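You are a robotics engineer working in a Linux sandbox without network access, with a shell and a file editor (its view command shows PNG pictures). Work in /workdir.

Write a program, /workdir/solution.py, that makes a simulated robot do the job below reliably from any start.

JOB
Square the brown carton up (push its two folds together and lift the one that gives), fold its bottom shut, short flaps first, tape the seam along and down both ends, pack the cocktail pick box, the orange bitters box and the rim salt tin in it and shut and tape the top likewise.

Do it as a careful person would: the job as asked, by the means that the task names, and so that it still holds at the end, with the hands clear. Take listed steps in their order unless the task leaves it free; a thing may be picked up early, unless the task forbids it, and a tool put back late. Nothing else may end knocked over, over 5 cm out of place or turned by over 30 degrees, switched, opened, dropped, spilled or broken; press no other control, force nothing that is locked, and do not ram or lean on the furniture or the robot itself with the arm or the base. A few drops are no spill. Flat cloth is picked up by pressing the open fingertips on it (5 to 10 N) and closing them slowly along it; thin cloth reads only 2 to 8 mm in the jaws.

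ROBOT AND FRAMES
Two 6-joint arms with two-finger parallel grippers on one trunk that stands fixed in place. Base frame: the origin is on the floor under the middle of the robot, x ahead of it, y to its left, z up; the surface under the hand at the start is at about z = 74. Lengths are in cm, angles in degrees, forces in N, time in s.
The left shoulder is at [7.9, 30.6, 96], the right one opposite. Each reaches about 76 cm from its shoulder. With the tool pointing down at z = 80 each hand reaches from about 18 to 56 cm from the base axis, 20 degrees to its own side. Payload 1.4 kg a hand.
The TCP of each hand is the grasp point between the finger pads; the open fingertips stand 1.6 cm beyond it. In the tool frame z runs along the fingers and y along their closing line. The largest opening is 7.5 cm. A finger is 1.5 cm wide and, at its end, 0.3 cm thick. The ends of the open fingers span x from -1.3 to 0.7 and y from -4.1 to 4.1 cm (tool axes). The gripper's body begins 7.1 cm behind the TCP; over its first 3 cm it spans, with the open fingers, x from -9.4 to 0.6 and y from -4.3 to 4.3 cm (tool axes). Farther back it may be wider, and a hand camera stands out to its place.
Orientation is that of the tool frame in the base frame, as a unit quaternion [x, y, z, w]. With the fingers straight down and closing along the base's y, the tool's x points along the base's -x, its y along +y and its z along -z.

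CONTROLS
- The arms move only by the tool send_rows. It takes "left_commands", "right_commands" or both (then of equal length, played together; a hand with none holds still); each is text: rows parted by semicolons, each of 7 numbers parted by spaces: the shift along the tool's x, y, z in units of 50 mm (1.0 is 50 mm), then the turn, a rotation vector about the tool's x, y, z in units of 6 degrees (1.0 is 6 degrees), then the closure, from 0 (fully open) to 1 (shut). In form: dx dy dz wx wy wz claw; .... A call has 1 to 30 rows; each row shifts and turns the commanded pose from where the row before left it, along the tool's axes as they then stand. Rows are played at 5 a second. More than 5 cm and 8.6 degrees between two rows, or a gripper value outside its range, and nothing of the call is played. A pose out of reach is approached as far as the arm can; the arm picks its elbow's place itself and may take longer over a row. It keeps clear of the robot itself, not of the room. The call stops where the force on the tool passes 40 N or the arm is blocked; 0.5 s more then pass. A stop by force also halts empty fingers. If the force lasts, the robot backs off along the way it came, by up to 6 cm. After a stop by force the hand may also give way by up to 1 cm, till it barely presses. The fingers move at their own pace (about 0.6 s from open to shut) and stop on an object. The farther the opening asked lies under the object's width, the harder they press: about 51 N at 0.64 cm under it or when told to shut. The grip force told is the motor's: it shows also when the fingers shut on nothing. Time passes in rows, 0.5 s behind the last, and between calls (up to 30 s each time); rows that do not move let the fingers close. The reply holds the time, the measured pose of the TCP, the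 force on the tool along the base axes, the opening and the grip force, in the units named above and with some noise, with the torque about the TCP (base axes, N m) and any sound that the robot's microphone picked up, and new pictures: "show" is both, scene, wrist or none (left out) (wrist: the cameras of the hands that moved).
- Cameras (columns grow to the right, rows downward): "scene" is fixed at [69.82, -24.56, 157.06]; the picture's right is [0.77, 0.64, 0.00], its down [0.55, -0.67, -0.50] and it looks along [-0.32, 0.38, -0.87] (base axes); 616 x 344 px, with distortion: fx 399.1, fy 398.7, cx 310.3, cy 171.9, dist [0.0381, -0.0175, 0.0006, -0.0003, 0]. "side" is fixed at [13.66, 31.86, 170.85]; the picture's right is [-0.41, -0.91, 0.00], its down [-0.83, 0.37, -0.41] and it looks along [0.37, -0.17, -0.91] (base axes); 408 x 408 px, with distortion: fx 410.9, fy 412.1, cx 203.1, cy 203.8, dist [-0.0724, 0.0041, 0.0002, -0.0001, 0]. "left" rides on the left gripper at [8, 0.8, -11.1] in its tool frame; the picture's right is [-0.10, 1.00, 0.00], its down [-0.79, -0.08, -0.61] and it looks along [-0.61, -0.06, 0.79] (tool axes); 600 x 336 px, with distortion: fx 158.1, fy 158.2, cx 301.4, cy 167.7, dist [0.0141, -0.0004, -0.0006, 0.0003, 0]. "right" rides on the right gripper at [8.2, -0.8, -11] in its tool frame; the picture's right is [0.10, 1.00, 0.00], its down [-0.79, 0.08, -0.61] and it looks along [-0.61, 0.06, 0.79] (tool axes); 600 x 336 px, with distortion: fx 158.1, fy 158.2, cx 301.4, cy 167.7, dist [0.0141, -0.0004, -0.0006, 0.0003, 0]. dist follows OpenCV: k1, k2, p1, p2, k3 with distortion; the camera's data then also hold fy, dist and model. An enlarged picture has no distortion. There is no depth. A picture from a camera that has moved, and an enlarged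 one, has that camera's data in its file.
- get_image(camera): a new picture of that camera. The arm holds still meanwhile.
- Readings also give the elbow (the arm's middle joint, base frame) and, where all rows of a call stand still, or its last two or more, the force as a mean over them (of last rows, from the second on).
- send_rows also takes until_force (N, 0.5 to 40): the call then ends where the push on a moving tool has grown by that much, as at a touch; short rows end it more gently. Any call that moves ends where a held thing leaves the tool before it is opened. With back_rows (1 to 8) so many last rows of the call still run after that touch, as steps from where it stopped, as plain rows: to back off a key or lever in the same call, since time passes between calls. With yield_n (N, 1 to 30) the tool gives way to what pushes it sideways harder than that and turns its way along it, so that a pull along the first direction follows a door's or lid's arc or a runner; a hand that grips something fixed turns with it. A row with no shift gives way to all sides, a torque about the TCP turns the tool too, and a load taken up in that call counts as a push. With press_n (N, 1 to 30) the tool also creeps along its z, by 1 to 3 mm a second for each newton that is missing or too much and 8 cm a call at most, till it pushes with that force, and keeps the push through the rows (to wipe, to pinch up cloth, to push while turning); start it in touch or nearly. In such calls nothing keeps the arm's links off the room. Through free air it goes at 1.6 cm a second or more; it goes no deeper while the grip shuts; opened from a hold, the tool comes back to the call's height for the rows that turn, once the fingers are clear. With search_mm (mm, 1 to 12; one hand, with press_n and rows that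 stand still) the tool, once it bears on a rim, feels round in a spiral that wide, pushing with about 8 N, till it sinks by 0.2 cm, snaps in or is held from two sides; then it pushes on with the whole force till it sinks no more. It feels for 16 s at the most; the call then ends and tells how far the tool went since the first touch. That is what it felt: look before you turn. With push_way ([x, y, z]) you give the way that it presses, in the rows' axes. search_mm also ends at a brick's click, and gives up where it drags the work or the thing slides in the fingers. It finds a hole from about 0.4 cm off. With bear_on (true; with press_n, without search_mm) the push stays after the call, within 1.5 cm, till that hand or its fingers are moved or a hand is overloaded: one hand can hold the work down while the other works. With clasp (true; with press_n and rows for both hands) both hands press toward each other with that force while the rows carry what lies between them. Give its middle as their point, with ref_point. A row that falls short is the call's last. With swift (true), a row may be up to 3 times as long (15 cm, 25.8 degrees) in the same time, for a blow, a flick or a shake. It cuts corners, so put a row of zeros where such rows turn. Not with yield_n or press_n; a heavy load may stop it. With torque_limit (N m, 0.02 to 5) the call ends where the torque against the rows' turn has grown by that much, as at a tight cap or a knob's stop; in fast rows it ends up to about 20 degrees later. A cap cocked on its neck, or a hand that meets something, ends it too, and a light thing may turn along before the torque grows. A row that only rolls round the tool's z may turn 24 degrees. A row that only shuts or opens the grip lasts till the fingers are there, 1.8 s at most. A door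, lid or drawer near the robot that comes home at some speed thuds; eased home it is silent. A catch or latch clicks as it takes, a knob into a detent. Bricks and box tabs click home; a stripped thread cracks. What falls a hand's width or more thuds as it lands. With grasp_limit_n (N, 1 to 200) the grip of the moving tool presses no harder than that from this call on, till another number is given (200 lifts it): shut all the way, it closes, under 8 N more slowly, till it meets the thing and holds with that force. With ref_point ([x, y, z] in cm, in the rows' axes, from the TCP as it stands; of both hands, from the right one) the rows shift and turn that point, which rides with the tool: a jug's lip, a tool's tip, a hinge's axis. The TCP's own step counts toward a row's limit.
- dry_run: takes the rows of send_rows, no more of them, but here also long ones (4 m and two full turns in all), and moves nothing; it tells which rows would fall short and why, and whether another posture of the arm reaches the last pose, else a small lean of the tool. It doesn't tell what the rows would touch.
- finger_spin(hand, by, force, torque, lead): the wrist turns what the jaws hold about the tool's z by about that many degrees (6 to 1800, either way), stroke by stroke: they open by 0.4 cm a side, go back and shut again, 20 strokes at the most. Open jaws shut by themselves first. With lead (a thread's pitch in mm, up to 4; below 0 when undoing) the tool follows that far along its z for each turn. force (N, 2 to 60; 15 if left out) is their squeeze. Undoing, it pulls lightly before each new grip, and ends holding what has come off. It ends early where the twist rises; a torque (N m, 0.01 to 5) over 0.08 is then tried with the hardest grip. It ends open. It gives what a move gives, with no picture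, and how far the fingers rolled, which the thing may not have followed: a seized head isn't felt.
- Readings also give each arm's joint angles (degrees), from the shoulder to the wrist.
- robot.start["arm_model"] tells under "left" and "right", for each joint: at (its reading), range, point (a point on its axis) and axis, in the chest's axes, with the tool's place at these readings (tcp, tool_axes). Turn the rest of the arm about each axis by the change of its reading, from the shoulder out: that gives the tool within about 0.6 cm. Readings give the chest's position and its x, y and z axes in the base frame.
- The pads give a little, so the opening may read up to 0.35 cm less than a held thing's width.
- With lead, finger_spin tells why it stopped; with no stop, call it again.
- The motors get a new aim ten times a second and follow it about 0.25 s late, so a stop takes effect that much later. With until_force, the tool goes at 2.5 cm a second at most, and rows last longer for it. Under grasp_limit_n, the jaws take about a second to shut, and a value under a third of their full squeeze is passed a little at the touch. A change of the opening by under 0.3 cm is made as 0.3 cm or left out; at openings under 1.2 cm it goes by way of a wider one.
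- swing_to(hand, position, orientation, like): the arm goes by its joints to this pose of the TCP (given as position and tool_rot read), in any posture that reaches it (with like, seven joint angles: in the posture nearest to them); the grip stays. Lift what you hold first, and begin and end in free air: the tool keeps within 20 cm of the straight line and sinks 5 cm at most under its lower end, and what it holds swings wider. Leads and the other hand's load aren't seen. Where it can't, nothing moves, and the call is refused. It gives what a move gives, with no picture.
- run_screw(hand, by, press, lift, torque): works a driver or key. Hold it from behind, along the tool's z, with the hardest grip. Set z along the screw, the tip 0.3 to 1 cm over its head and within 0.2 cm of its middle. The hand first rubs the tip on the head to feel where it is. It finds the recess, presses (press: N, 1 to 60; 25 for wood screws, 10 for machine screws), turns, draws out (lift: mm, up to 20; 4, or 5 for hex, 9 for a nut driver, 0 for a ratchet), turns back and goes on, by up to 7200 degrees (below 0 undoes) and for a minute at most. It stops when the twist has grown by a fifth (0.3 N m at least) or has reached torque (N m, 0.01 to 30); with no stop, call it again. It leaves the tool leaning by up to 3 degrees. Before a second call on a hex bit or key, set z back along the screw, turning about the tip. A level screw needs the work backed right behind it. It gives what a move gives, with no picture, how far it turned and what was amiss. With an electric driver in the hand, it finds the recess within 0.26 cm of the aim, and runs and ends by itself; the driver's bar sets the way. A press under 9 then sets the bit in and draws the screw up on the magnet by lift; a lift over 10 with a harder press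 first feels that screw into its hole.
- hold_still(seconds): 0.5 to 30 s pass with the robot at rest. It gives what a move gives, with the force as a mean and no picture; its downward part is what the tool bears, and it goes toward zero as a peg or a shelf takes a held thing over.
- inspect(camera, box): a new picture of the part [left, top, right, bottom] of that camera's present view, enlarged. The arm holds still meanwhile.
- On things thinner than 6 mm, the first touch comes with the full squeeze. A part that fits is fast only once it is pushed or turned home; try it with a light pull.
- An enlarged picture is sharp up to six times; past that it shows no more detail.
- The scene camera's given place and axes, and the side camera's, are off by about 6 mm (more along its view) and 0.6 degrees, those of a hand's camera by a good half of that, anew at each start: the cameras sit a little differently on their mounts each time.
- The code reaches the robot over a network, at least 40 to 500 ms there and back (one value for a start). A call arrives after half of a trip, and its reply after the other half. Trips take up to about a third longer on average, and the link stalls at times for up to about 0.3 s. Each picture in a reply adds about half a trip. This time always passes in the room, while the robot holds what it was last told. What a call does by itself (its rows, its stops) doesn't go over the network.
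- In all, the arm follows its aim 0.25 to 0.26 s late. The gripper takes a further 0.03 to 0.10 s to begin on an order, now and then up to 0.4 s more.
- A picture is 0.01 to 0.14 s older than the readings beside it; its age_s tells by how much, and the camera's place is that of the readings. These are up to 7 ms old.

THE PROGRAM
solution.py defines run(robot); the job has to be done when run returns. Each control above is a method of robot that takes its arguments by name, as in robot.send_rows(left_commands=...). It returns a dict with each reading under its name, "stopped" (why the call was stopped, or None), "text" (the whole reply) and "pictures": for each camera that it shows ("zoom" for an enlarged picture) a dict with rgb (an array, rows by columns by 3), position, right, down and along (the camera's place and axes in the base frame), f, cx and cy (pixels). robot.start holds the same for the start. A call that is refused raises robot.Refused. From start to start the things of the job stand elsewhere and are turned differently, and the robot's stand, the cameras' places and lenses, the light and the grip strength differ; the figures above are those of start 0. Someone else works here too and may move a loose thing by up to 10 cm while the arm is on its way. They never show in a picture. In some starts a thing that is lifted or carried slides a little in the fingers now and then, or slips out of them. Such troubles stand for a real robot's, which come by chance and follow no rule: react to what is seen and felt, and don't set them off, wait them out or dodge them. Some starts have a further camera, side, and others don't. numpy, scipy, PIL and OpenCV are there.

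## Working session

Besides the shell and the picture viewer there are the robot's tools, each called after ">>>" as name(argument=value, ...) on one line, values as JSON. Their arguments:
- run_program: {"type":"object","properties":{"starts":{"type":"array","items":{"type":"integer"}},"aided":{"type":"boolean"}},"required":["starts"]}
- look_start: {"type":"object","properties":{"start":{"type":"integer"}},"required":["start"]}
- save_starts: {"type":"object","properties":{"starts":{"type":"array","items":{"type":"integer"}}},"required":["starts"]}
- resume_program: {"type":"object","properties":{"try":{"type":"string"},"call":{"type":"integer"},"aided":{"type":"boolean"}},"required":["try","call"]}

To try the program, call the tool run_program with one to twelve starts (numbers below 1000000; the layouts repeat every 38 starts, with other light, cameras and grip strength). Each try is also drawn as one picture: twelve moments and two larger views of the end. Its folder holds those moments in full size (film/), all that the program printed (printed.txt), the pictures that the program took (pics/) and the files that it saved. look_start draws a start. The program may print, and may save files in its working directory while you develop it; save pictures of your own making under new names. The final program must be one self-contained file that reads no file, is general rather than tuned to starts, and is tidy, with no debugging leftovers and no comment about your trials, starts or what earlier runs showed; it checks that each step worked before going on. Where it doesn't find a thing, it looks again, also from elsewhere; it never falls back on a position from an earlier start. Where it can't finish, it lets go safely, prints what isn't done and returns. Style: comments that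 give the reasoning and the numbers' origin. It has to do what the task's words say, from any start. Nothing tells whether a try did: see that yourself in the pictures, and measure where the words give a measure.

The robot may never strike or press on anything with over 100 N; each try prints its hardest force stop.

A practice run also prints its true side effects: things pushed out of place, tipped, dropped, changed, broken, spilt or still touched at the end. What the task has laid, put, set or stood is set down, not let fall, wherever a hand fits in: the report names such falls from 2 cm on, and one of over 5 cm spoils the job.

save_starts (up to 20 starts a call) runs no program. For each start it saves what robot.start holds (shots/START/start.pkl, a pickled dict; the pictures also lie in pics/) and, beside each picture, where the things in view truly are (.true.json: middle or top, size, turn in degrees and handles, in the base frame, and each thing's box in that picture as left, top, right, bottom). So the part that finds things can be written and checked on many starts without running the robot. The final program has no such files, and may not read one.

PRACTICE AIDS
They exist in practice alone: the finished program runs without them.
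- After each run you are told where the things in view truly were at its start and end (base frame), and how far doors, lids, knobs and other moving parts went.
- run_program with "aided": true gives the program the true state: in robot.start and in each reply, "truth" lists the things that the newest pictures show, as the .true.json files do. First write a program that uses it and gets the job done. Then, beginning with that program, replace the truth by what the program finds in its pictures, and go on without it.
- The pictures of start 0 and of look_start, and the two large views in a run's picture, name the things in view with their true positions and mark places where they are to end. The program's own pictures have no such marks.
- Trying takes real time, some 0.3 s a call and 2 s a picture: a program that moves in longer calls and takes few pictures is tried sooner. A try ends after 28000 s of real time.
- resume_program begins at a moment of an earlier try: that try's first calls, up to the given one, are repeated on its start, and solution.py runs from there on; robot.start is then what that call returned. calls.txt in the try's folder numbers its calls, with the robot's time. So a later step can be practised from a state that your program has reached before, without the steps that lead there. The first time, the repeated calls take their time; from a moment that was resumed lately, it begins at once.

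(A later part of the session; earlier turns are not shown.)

View /workdir/view/a.png

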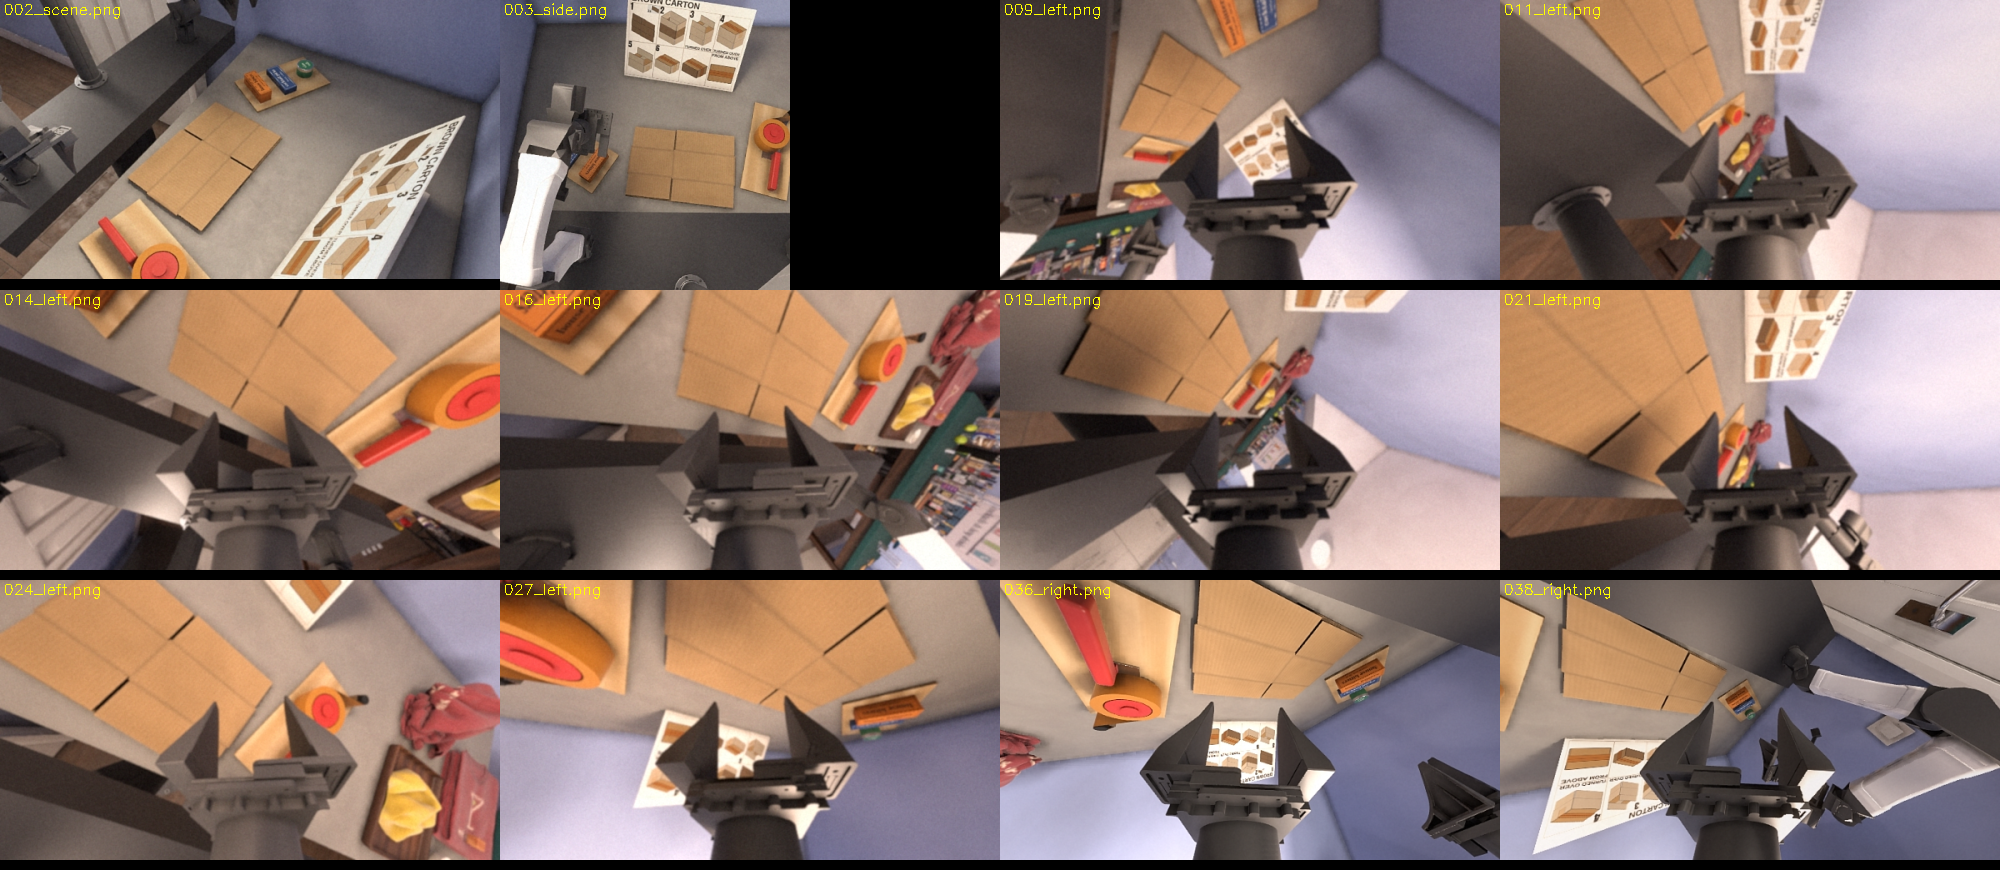

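View /workdir/view/b.png

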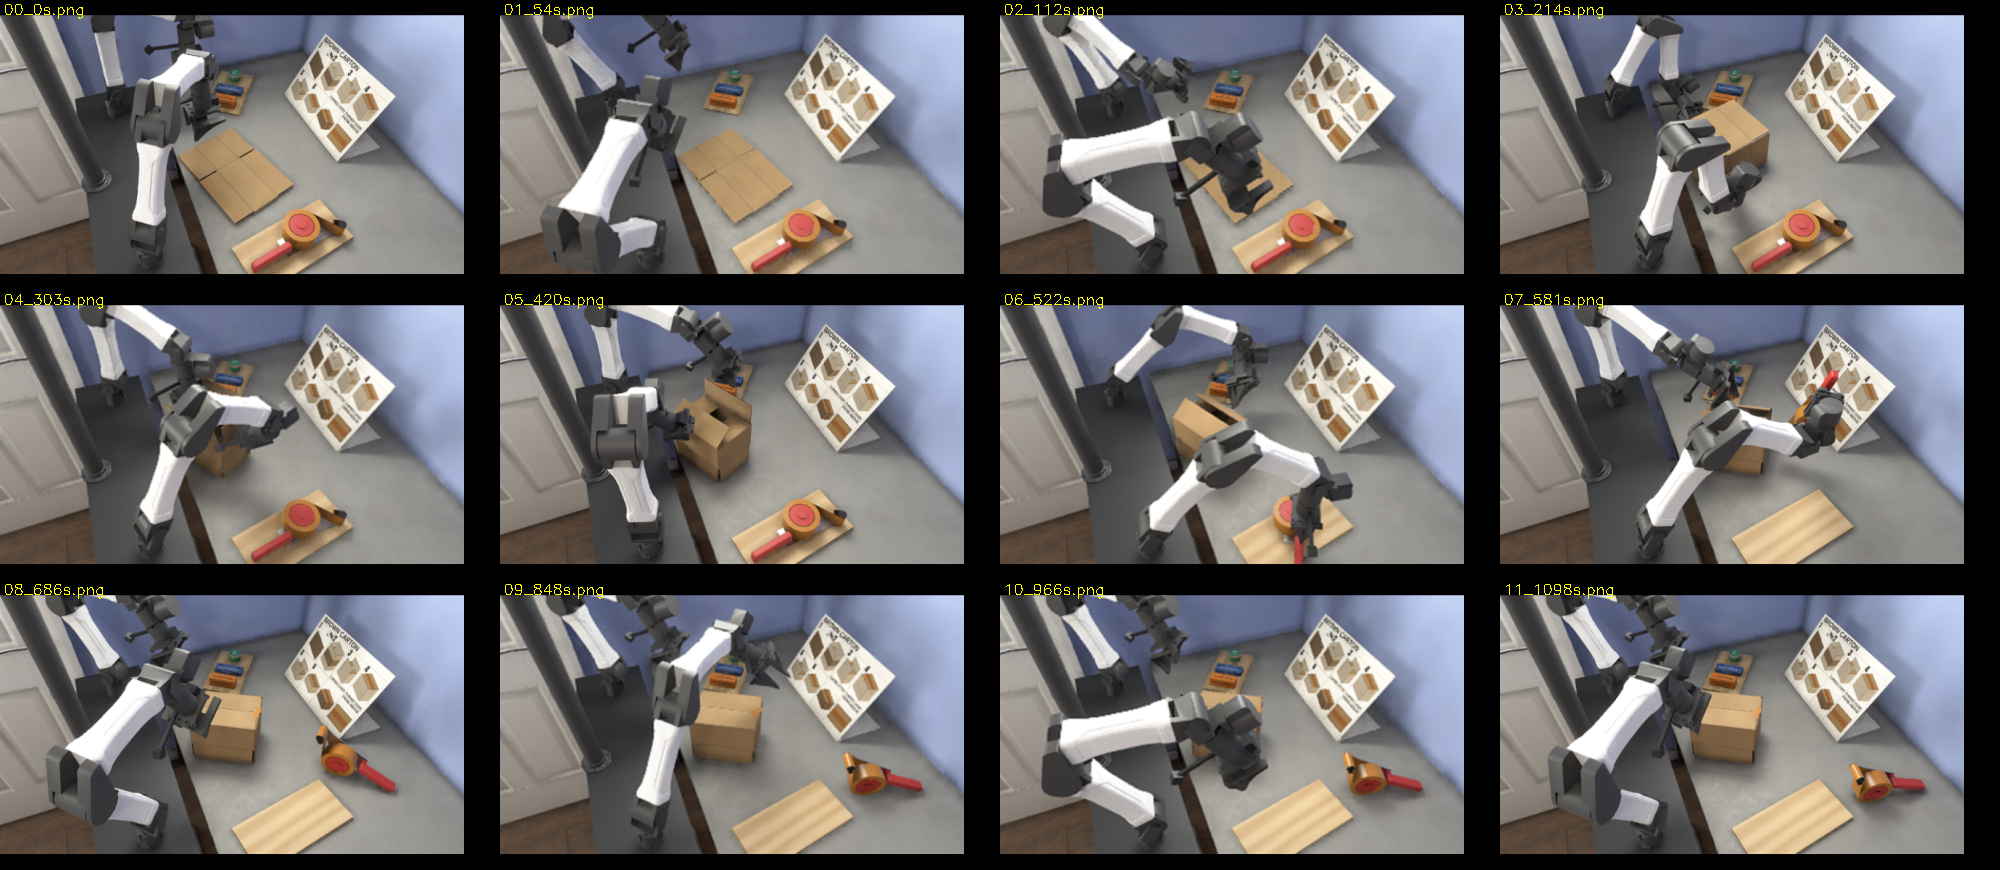

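View /workdir/view/c.png

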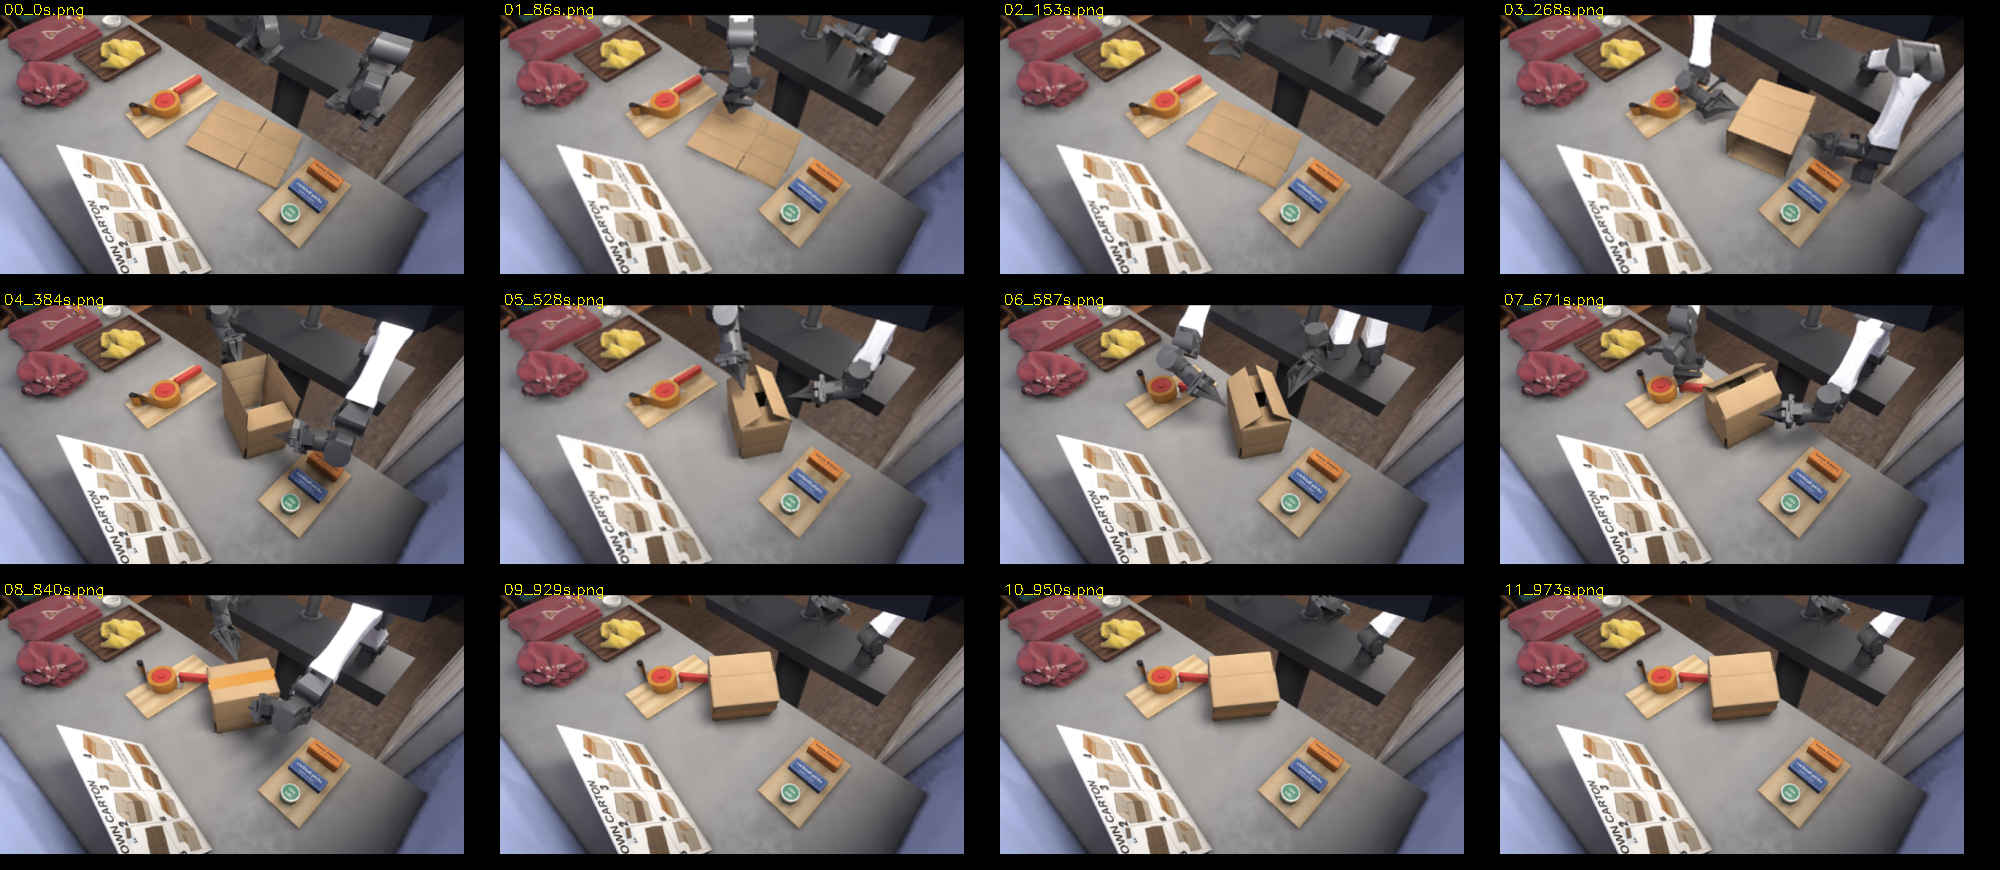

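View /workdir/view/d.png

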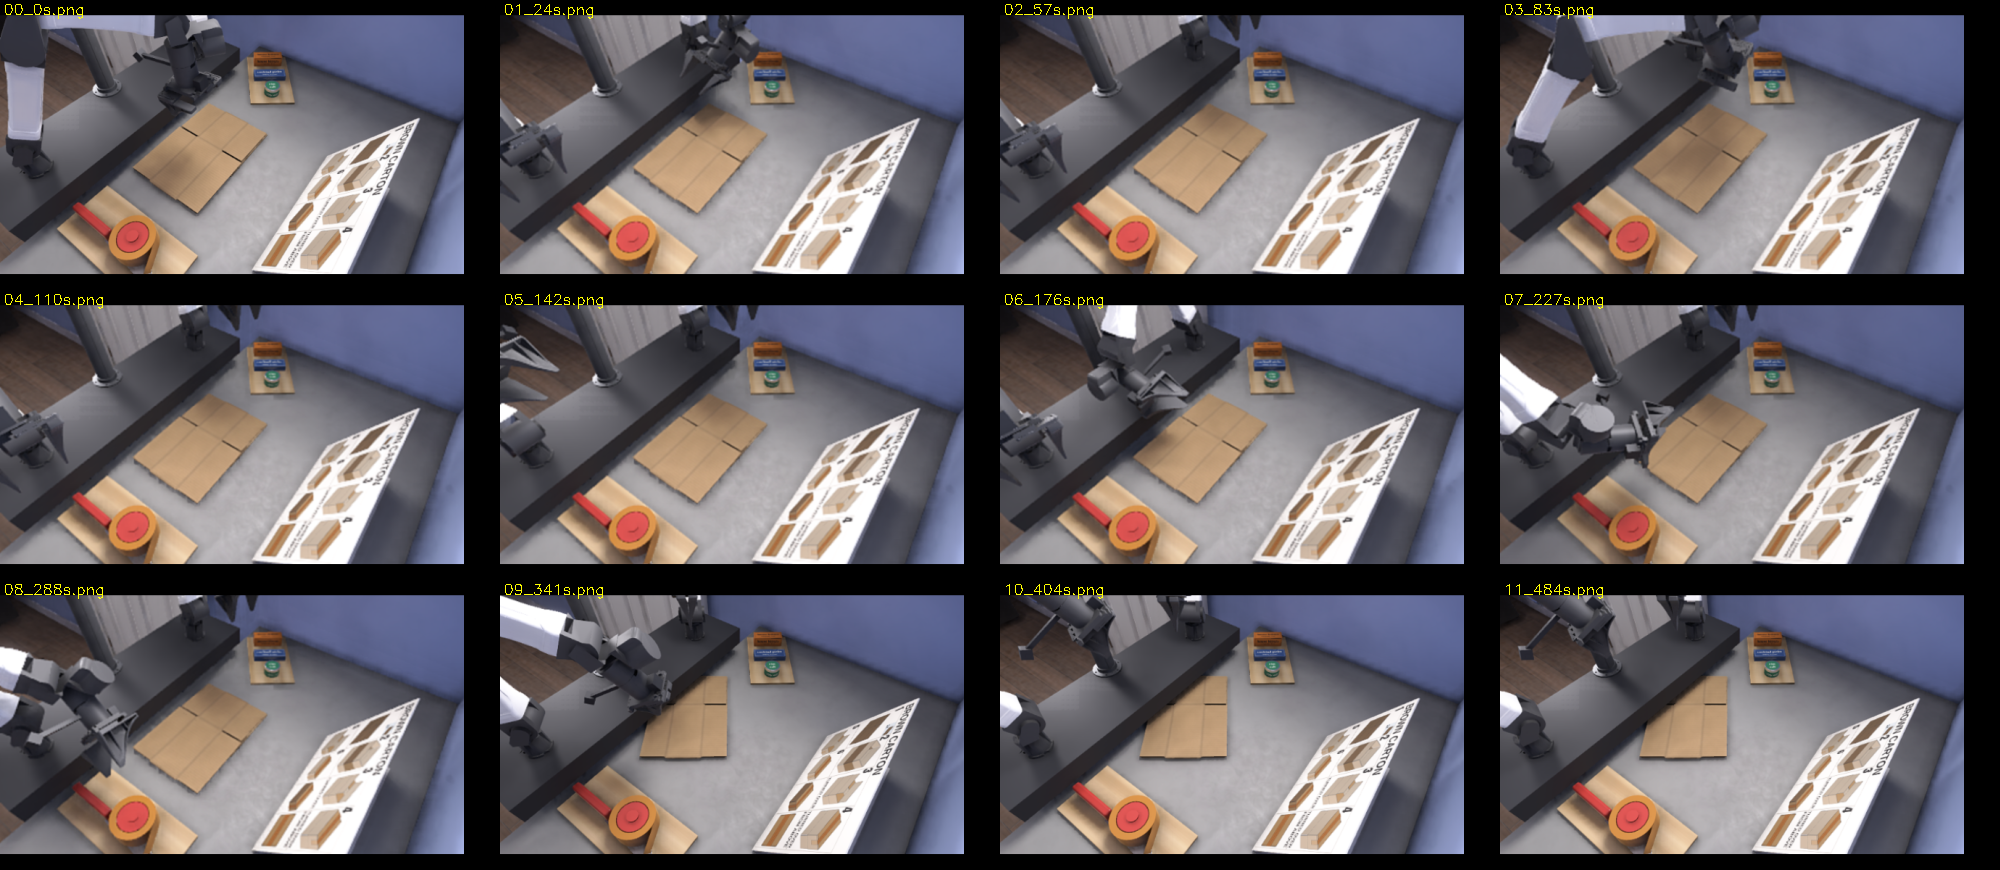

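```bash
cd /workdir; cat src/i_carton.py src/z_job.py
```

```text
# ---------------------------------------------------------------- keeping track of the carton

def set_carton(bench, frame=None, **folds):
    """Note where the carton is and how it is folded (the arguments of carton_model)."""
    bench.folds.update(folds)
    bench.models[CARTON] = carton_model(**bench.folds)
    if frame is not None:
        bench.poses[CARTON] = frame


def turn_frame(bench, turn):
    """Count the carton's walls from its other side, if the turn is 180 degrees."""
    set_carton(bench, bench.poses[CARTON] @ rz(turn), upper=np.roll(bench.folds["upper"], turn // 90))


def pictures(bench):
    return [bench.rig.view(camera) for camera in (*bench.rig.seats, *HANDS)]


def look(bench, flaps=(), skew=1., alternatives=()):
    """Find the carton anew, with the angles of these upper flaps; skew is the doubt about its squareness.

    The alternatives are other ways in which it may stand or be folded. A flap seen against the
    carton has no outline, so an alternative has to match clearly better than what is expected.
    """
    views, others, results = pictures(bench), bench.solids(CARTON), []
    spread = [2, 2, 8, skew] + [10 if i in flaps else .01 for i in range(4)]

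    def try_out(frame, opening, upper, lower, doubt=.05):
        x, share, count = fit(lambda x: moved(slid(frame, x), carton_model(opening + x[3], upper + x[4:], lower)),
                              spread, views, others)
        results.append((share * (count > 40) - doubt, slid(frame, x), dict(opening=opening + x[3], upper=upper + x[4:], lower=lower)))

    states = [{"frame": bench.poses[CARTON], **bench.folds, **change} for change in (dict(doubt=0), *alternatives)]
    for state in states:
        try_out(**state)
    sheared = [] if braced(bench) or upright(bench) else [states[0] | way | dict(doubt=.05) for way in shears(bench)]
    toppled = [states[0] | dict(frame=resting(bench, bench.poses[CARTON] @ turned(turn)), doubt=.12) for turn in quarter_turns(bench)]
    astray = [state | dict(frame=shift(0, 0, base) @ resting(bench, state["frame"]), doubt=.05) for state in states for base in (0, BOARD)]
    # A right fit matches 0.7 to 0.9 of the edges, a wrong one seldom over 0.35. Only a lost carton is sought all over the table.
    for group, radius, enough in ((states, 22, .62), (sheared, 22, .62), (toppled, 22, .62), (astray, 55, .5)):
        if max(map(first, results)) > enough:
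            break
        for state in group:
            level = pose(r=state["frame"][:3, :3])
            model = moved(level, carton_model(state["opening"], state["upper"], state["lower"]))
            for guess in guesses(model, views, place(state["frame"]), radius, range(-88, 89, 8), others):
                try_out(**state | dict(frame=guess @ level))
    if flaps:  # every fold gets its turn in the place that was found
        found = max(results, key=first)[1]
        for state in states:
            try_out(**state | dict(frame=found))
    share, frame, folds = max(results, key=first)
    note('look', vec(*map(first, results)) * 10, (place(frame) - place(bench.poses[CARTON]))[:2], folds['opening'], folds['upper'][list(flaps)], cerr(frame, folds['opening']))
    if share < .35:
        raise Trouble("the carton does not look as it should")
    set_carton(bench, frame, **folds)
    return views


def lowest(frames, points):
    return at(frames, points)[..., 2].min(-1)


def resting(bench, frame):
    return shift(0, 0, TABLE - lowest(frame, edge_points(bench.models[CARTON]))) @ frame


def quarter_turns(bench):
    """The rotation vectors, in the carton's frame, that lay it on each of its upright faces."""
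    up, inward = bench.poses[CARTON][2, :3], [EZ, -EZ] + [wall_frame(i, bench.folds["opening"])[:3, 0] for i in range(4)]
    return [unit(np.cross(way, up)) * np.degrees(np.arccos(way @ up)) for way in inward if abs(way @ up) < .5]


def opened(bench, frame, opening):
    """The lying carton's frame once it has opened that far, with its lower wall where it is."""
    return frame @ pose(ahead_of_middle(bench.folds["opening"]) - ahead_of_middle(opening))


def shears(bench):
    return [dict(frame=opened(bench, bench.poses[CARTON], opening), opening=opening) for opening in (88, 75, 101, 60, 42, 24, 7)]


def upright(bench):
    return bench.poses[CARTON][2, 2] > .5


def braced(bench):
    """Until flaps are folded in, a few newtons shear the carton."""
    return max(*bench.folds["upper"], *bench.folds["lower"]) > 60


def spots(bench, frame, turns):
    """Places where the carton, level as in this frame and turned by the turns, stands free; roomy and near ones first."""
    for room, turns in ((2, turns), (1, turns), (1, turns[1:] - np.diff(turns) / 2)):
        x, y, turn = choices(np.arange(20, 63, 1.5 * room), np.arange(-45, 46, 1.5 * room), turns)
        frames = shift(x, y, frame[2, 3]) @ rz(turn) @ pose(r=frame[:3, :3])
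        frames = frames[np.argsort(norm(place(frames) - place(frame)) + np.abs(wrap(turn)) / 8)]
        for some in np.array_split(frames, len(frames) // 1000 + 1):
            some = some[steady(bench, some)]
            yield from some[carton_room(bench, some) > room]


def steady(bench, frames):
    return gaps(at(frames, edge_points(bench.models[CARTON][:4])[::4]), bench.off_table).min(-1) > 0


def carton_room(bench, frames, model=None):
    return gaps(at(frames, edge_points(model or bench.models[CARTON])[::5]), bench.solids(CARTON) + bench.walls + TRUNK).min(-1)


def best_of(candidates, judges, good=.85):
    """The candidate whose worst merit is highest, and that merit. The longer the search, the less counts as good."""
    best, judges = (None, ENOUGH), list(judges)
    for tried, candidate in enumerate(candidates):
        worst = 1
        for judge in judges:
            worst = min(worst, judge(candidate))
            if worst <= best[1]:
                judges.insert(0, judges.pop(judges.index(judge)))  # it is likely to turn down the next one too
                break
        else:
            best = candidate, worst
        if best[1] >= max(good - tried / 4000, ENOUGH + .1):
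            break
    return best


def best_plan(bench, hand, stroke, frames, things=(CARTON,)):
    """The merit of the hand's best plan, and that plan in a list."""
    plans = bench.plans(hand, stroke, frames, things)[:1]
    return plans[0].merit if plans else -1, plans


def both_plans(bench, strokes, frames, things=(CARTON,), most=60):
    """The merit of the best plans for the left and the right hand's stroke, and those plans."""
    right = bench.plans(RIGHT, strokes[1], frames, things, most)
    return best_pair(right and bench.plans(LEFT, strokes[0], frames, things, most), right)


def begin(bench, planner, what, **doubts):
    """Bring the hands to the carton, and see that it has stayed put meanwhile. Returns their plans."""
    for _ in range(3):
        frame = bench.poses[CARTON]
        merit, plans = planner(frame)
        if not plans:
            raise Trouble(f"the hands cannot get at the carton to {what}")
        note(what, merit, [plan.hand for plan in plans])
        bench.ready(*plans)
        look(bench, **doubts)
        change = bench.poses[CARTON] @ inv(frame)
        if max(norm(place(change @ t) - place(t)) for _, t in moved(frame, bench.models[CARTON])) < 1.2:
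            for plan in plans:
                plan.frames = change @ plan.frames
            return plans
        bench.back_out([plan.hand for plan in plans])
    raise Trouble("the carton does not stay put")


# ---------------------------------------------------------------- carrying the carton

CARRYING = np.array([0, 1] + 11 * [2] + [1, 0])  # step by step: clear of the carton, at it, holding it
LANDINGS = np.array([(1, 1, 4), (1, -1, -4), (-1, 1, -4), (-1, -1, 4)], float)  # how far it may land off its aim, and how turned


def tips_at(x, y, z, turn):
    """The tool, turned so, with the fingertips at that point."""
    return shift(x, y, z) @ turn @ pose(-TIP)


@functools.cache
def gripping_turns():
    """The turns in which shut fingers hold on a wall whose normal is x, and how they are liked.

    The pads grip it head on, and the fingers' backs at a flat angle. In between, the smooth nails slide on it.
    Always a single corner touches, about which the carton can swing.
    """
    around, slant, toward = np.hstack([choices(range(0, 360, 30), [13], [toward for toward in range(0, 360, 30) if toward % 90]),
                                       choices(range(0, 360, 12), (48, 55, 62), (65, 115, 245, 295))])
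    return rx(around) @ ry(slant - 90) @ rz(toward) @ DOWN, (slant < 45) / 15 - np.abs(slant - 55) / 1000


def pinch(bench, wall, point, scenes, swinging):
    """Press a wall, level with the point. From about 15 N on, the tips dig into the card and the wrists give way sideways."""
    (turns, liking), frame = gripping_turns(), wall_frame(wall, bench.folds["opening"])
    if swinging and braced(bench):  # the shut end weighs too little to swing it against the pads or the fingers' ridges
        turns, liking = turns[smooth := (turns[:, 0, 0] > 0) & (turns[:, 0, 2] < .8)], liking[smooth]
    across = unit(place(frame))
    touch = place(frame) + point - across * (point @ frame[:3, 0]) / (across @ frame[:3, 0])
    force = (7 if braced(bench) else 4.5) + 1.2 * len(bench.packed)
    tools = [pose(touch, frame[:3, :3]) @ tips_at(-gap, 0, 0, turns) for gap in (2.5, .35, .35)]
    return Stroke(table_of(tools)[:, CARRYING], scenes, forces=np.outer(CARRYING == 2, -force * across), liking=liking)


def carrier(bench, turn=np.zeros(3)):
    """The planner for carrying the carton between both hands from one frame to another.

    It is pinched toward the side that is to be on top, so that its own weight swings it by the
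    turn. Friction stops the swing short; so the carton lands as if it rolled over an edge.
    """
    model, points = bench.models[CARTON], edge_points(bench.models[CARTON])
    before, after, beyond_ = (bench.poses[CARTON] @ turned(np.outer((0, 1, 1.07 if braced(bench) else 1.03), turn)))[:, 2, :3]
    point = beyond_ * (4.8, 7.5, 3.3)
    swings = pose(point) @ turned(-np.outer(np.interp(range(len(CARRYING)), (3, 9), (1, 0)), turn)) @ pose(-point)
    walls = [wall for wall in range(4) if np.abs([before, after] @ wall_frame(wall, bench.folds["opening"])[:3, 0]).max() < .5]
    pinches = {wall: pinch(bench, wall, point, [moved(swing, model) for swing in swings], turn.any()) for wall in walls}

    def plan(start, goal):
        held, back = start @ inv(swings[0]), start[:3, :3] @ after * (1, 1, 0)
        way, landing = np.concatenate([[held], between(held, pose(3.5 * back) @ goal, 7)]), pose(2.5 * back + 1.5 * EZ) @ goal
        if turn.any() and carton_room(bench, landing) < 1:
            return -1, ()
        for height in (1.5, 7):
            lifted = shift(0, 0, np.maximum.accumulate(TABLE + height - lowest(way @ swings[3:-4], points))) @ way
            if carton_room(bench, lifted @ swings[3:-4]).min() > min(1, carton_room(bench, start) - .1):
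                frames = np.concatenate([3 * [held], lifted, [landing], 3 * [shift(0, 0, -.15) @ goal]])
                return max([both_plans(bench, (pinches[wall], pinches[(wall + 2) % 4]), frames) for wall in walls],
                           key=liked, default=(-1, ()))
        return -1, ()
    return plan


def ease(bench, plans):
    """Pushing along their fingers, the hands are so stiff that a few millimetres too many double the pinch."""
    wanted = norm(plans[0].forces()[2])
    felt = -np.mean([bench.rig.force(plan.hand) @ unit(plan.forces()[2]) for plan in plans]) - 3  # less the joints' friction
    for plan in plans:
        plan.extra_force = plan.forces() * min(1 - felt / wanted, 0)


def carry(bench, planner):
    plans = begin(bench, planner, "carry it")
    with bench.attempt(plans):
        bench.play(plans, STEPS[:3], speed=3)
        ease(bench, plans)
        note(ctruth())
        bench.play(plans, STEPS[3:-3], speed=7)
        note(ctruth())
        bench.play(plans, STEPS[-3:-2], speed=4)
        bench.play(plans, STEPS[-2:], speed=4)
    left_behind = [dict(frame=bench.poses[CARTON])] if braced(bench) or upright(bench) else shears(bench)
    set_carton(bench, resting(bench, plans[0].frames[-1]))
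    look(bench, skew=5, alternatives=left_behind)
    if not same_way_up(bench.poses[CARTON], plans[0].frames[-1]):
        bench.snagged(plans)


def same_way_up(a, b):
    return norm(a[2, :3] - b[2, :3]) < .1


def next_stop(bench, carrying, goal):
    """Where the wrists cannot turn the carton as far as the goal in one go, it is set down on the way."""
    frame = bench.poses[CARTON]
    legs = [lambda stop: carrying(frame, stop)[0], lambda stop: carrying(stop, goal)[0]]
    if legs[0](goal) > .3:
        return goal
    stops = list(itertools.islice(spots(bench, between(frame, goal, 2)[0], np.arange(-40, 41, 5)), 1500))
    stop, _ = best_of(stops, legs, .6)
    return best_of(stops, legs[:1], FAIR)[0] if stop is None else stop


def best_spot(bench, judges, turns, good, room=1.):
    """The place for the carton that the judges like best, and its merit. A tight one is sought ever more finely."""
    goal, merit = best_of(spots(bench, bench.poses[CARTON], turns), judges, good)
    for step in (1, .7, .4):
        if goal is not None and merit < good:
            near = np.array([slid(goal, step * vec(*x)) for x in itertools.product((0, -1, 1), (0, -1, 1), (0, -4, 4))])
            goal, merit = best_of(near[steady(bench, near) & (carton_room(bench, near) > room)], judges, good)
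    return goal, merit


def forgiving(planner, goal):
    """The planner's merit at the goal, made less if it does not last where a carton that is aimed there may land."""
    if (merit := planner(goal)[0]) < .3:
        return merit
    return min(merit, .3 + .7 * np.mean([merit] + [max(planner(slid(goal, miss))[0], 0) for miss in LANDINGS]))


def supposing(bench, poses):
    """The bench as it would be with some things in other poses."""
    trial = copy.copy(bench)
    trial.poses = bench.poses | poses
    return trial


def working_place(bench, planning):
    """Where the carton had best be for the step whose planner is planning(bench): where it is, if that will do."""
    frame, planner, carrying = bench.poses[CARTON], planning(bench), carrier(bench)
    if (merit := planner(frame)[0]) > FAIR:
        return frame
    judges = [functools.partial(forgiving, planner), lambda goal: carrying(goal, goal)[0] + .2]
    goal, better = best_spot(bench, judges, np.arange(-90, 91, 10), .7)
    note('position', merit, better, goal is not None and (place(goal)[:2], round(heading(goal, 1)), round(heading(frame, 1))))
    return frame if goal is None or better < merit + .1 else goal


def position(bench, planning):
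    """Carry the carton to its working place. Returns the step's planner."""
    goal = None
    for _ in range(7):
        frame, carrying = bench.poses[CARTON], carrier(bench)
        if goal is None or not same_way_up(goal, frame):  # it may have fallen over on the way
            goal = working_place(bench, planning)
        if goal is frame or (stop := next_stop(bench, carrying, goal)) is None:
            break
        carry(bench, lambda start: carrying(start, stop))
        goal = None if stop is goal else goal
    return planning(bench)


def tipping(bench):
    """The planner for a quarter turn that raises the end which is to be shut; about the carton's length, if that does it."""
    frame = bench.poses[CARTON]
    turns = [turn for turn in quarter_turns(bench) if (frame @ turned(turn) - frame)[2, 2] > .5]
    carriers = [(turned(turn), carrier(bench, turn)) for turn in [turn for turn in turns if abs(turn[1]) > 45] or turns]

    def plan(start):
        goals = [(carrying, resting(bench, start @ turn)) for turn, carrying in carriers]
        return max([carrying(start, goal) for carrying, goal in goals if steady(bench, goal) and carton_room(bench, goal) > 1],
                   key=liked, default=(-1, ()))
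    return plan


def stand_up(bench):
    for _ in range(6):
        if upright(bench):
            return
        if not braced(bench) and same_way_up(bench.poses[CARTON], LYING) and bench.folds["opening"] < 68:
            square_up(bench)  # each pinch that slips shears it back a little
        carry(bench, position(bench, tipping))
    raise Trouble("the carton does not stand up")


# ---------------------------------------------------------------- the job

JOB = [("find the things", survey),
       ("square the carton up", square_up),
       ("fold its bottom shut", fold_shut),
       ("tape the bottom", tape_seam),
       ("turn it over", turn_over),
       *[(f"pack the {name}", functools.partial(put_in, name=name)) for name in GOODS],
       ("fold its top shut", fold_shut),
       ("tape the top", tape_seam),
       ("put the tape gun back", put_gun_back)]


def persist(bench, step):
    """Do a step, taking stock after each mishap. Returns the last mishap if it cannot be done."""
    mishap = None
    for _ in range(6):
        try:
            if mishap and step is not survey:
                empty_hands(bench)
                bench.draw_back()
                look(bench)
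            step(bench)
            return None
        except Exception as reason:  # also a state that no planner foresees has to end with the hands empty and clear
            note('MISHAP', repr(reason), where())
            mishap = reason
    return mishap


def run(robot):
    bench = Bench(Rig(robot))
    for done, (_, step) in enumerate(JOB):
        if mishap := persist(bench, step):
                empty_hands(bench)
            print(f"Stopped: {mishap}. Not done: " + "; ".join(what for what, _ in JOB[done:]))
            break
    if CARTON in bench.poses:
        bench.draw_back()
```

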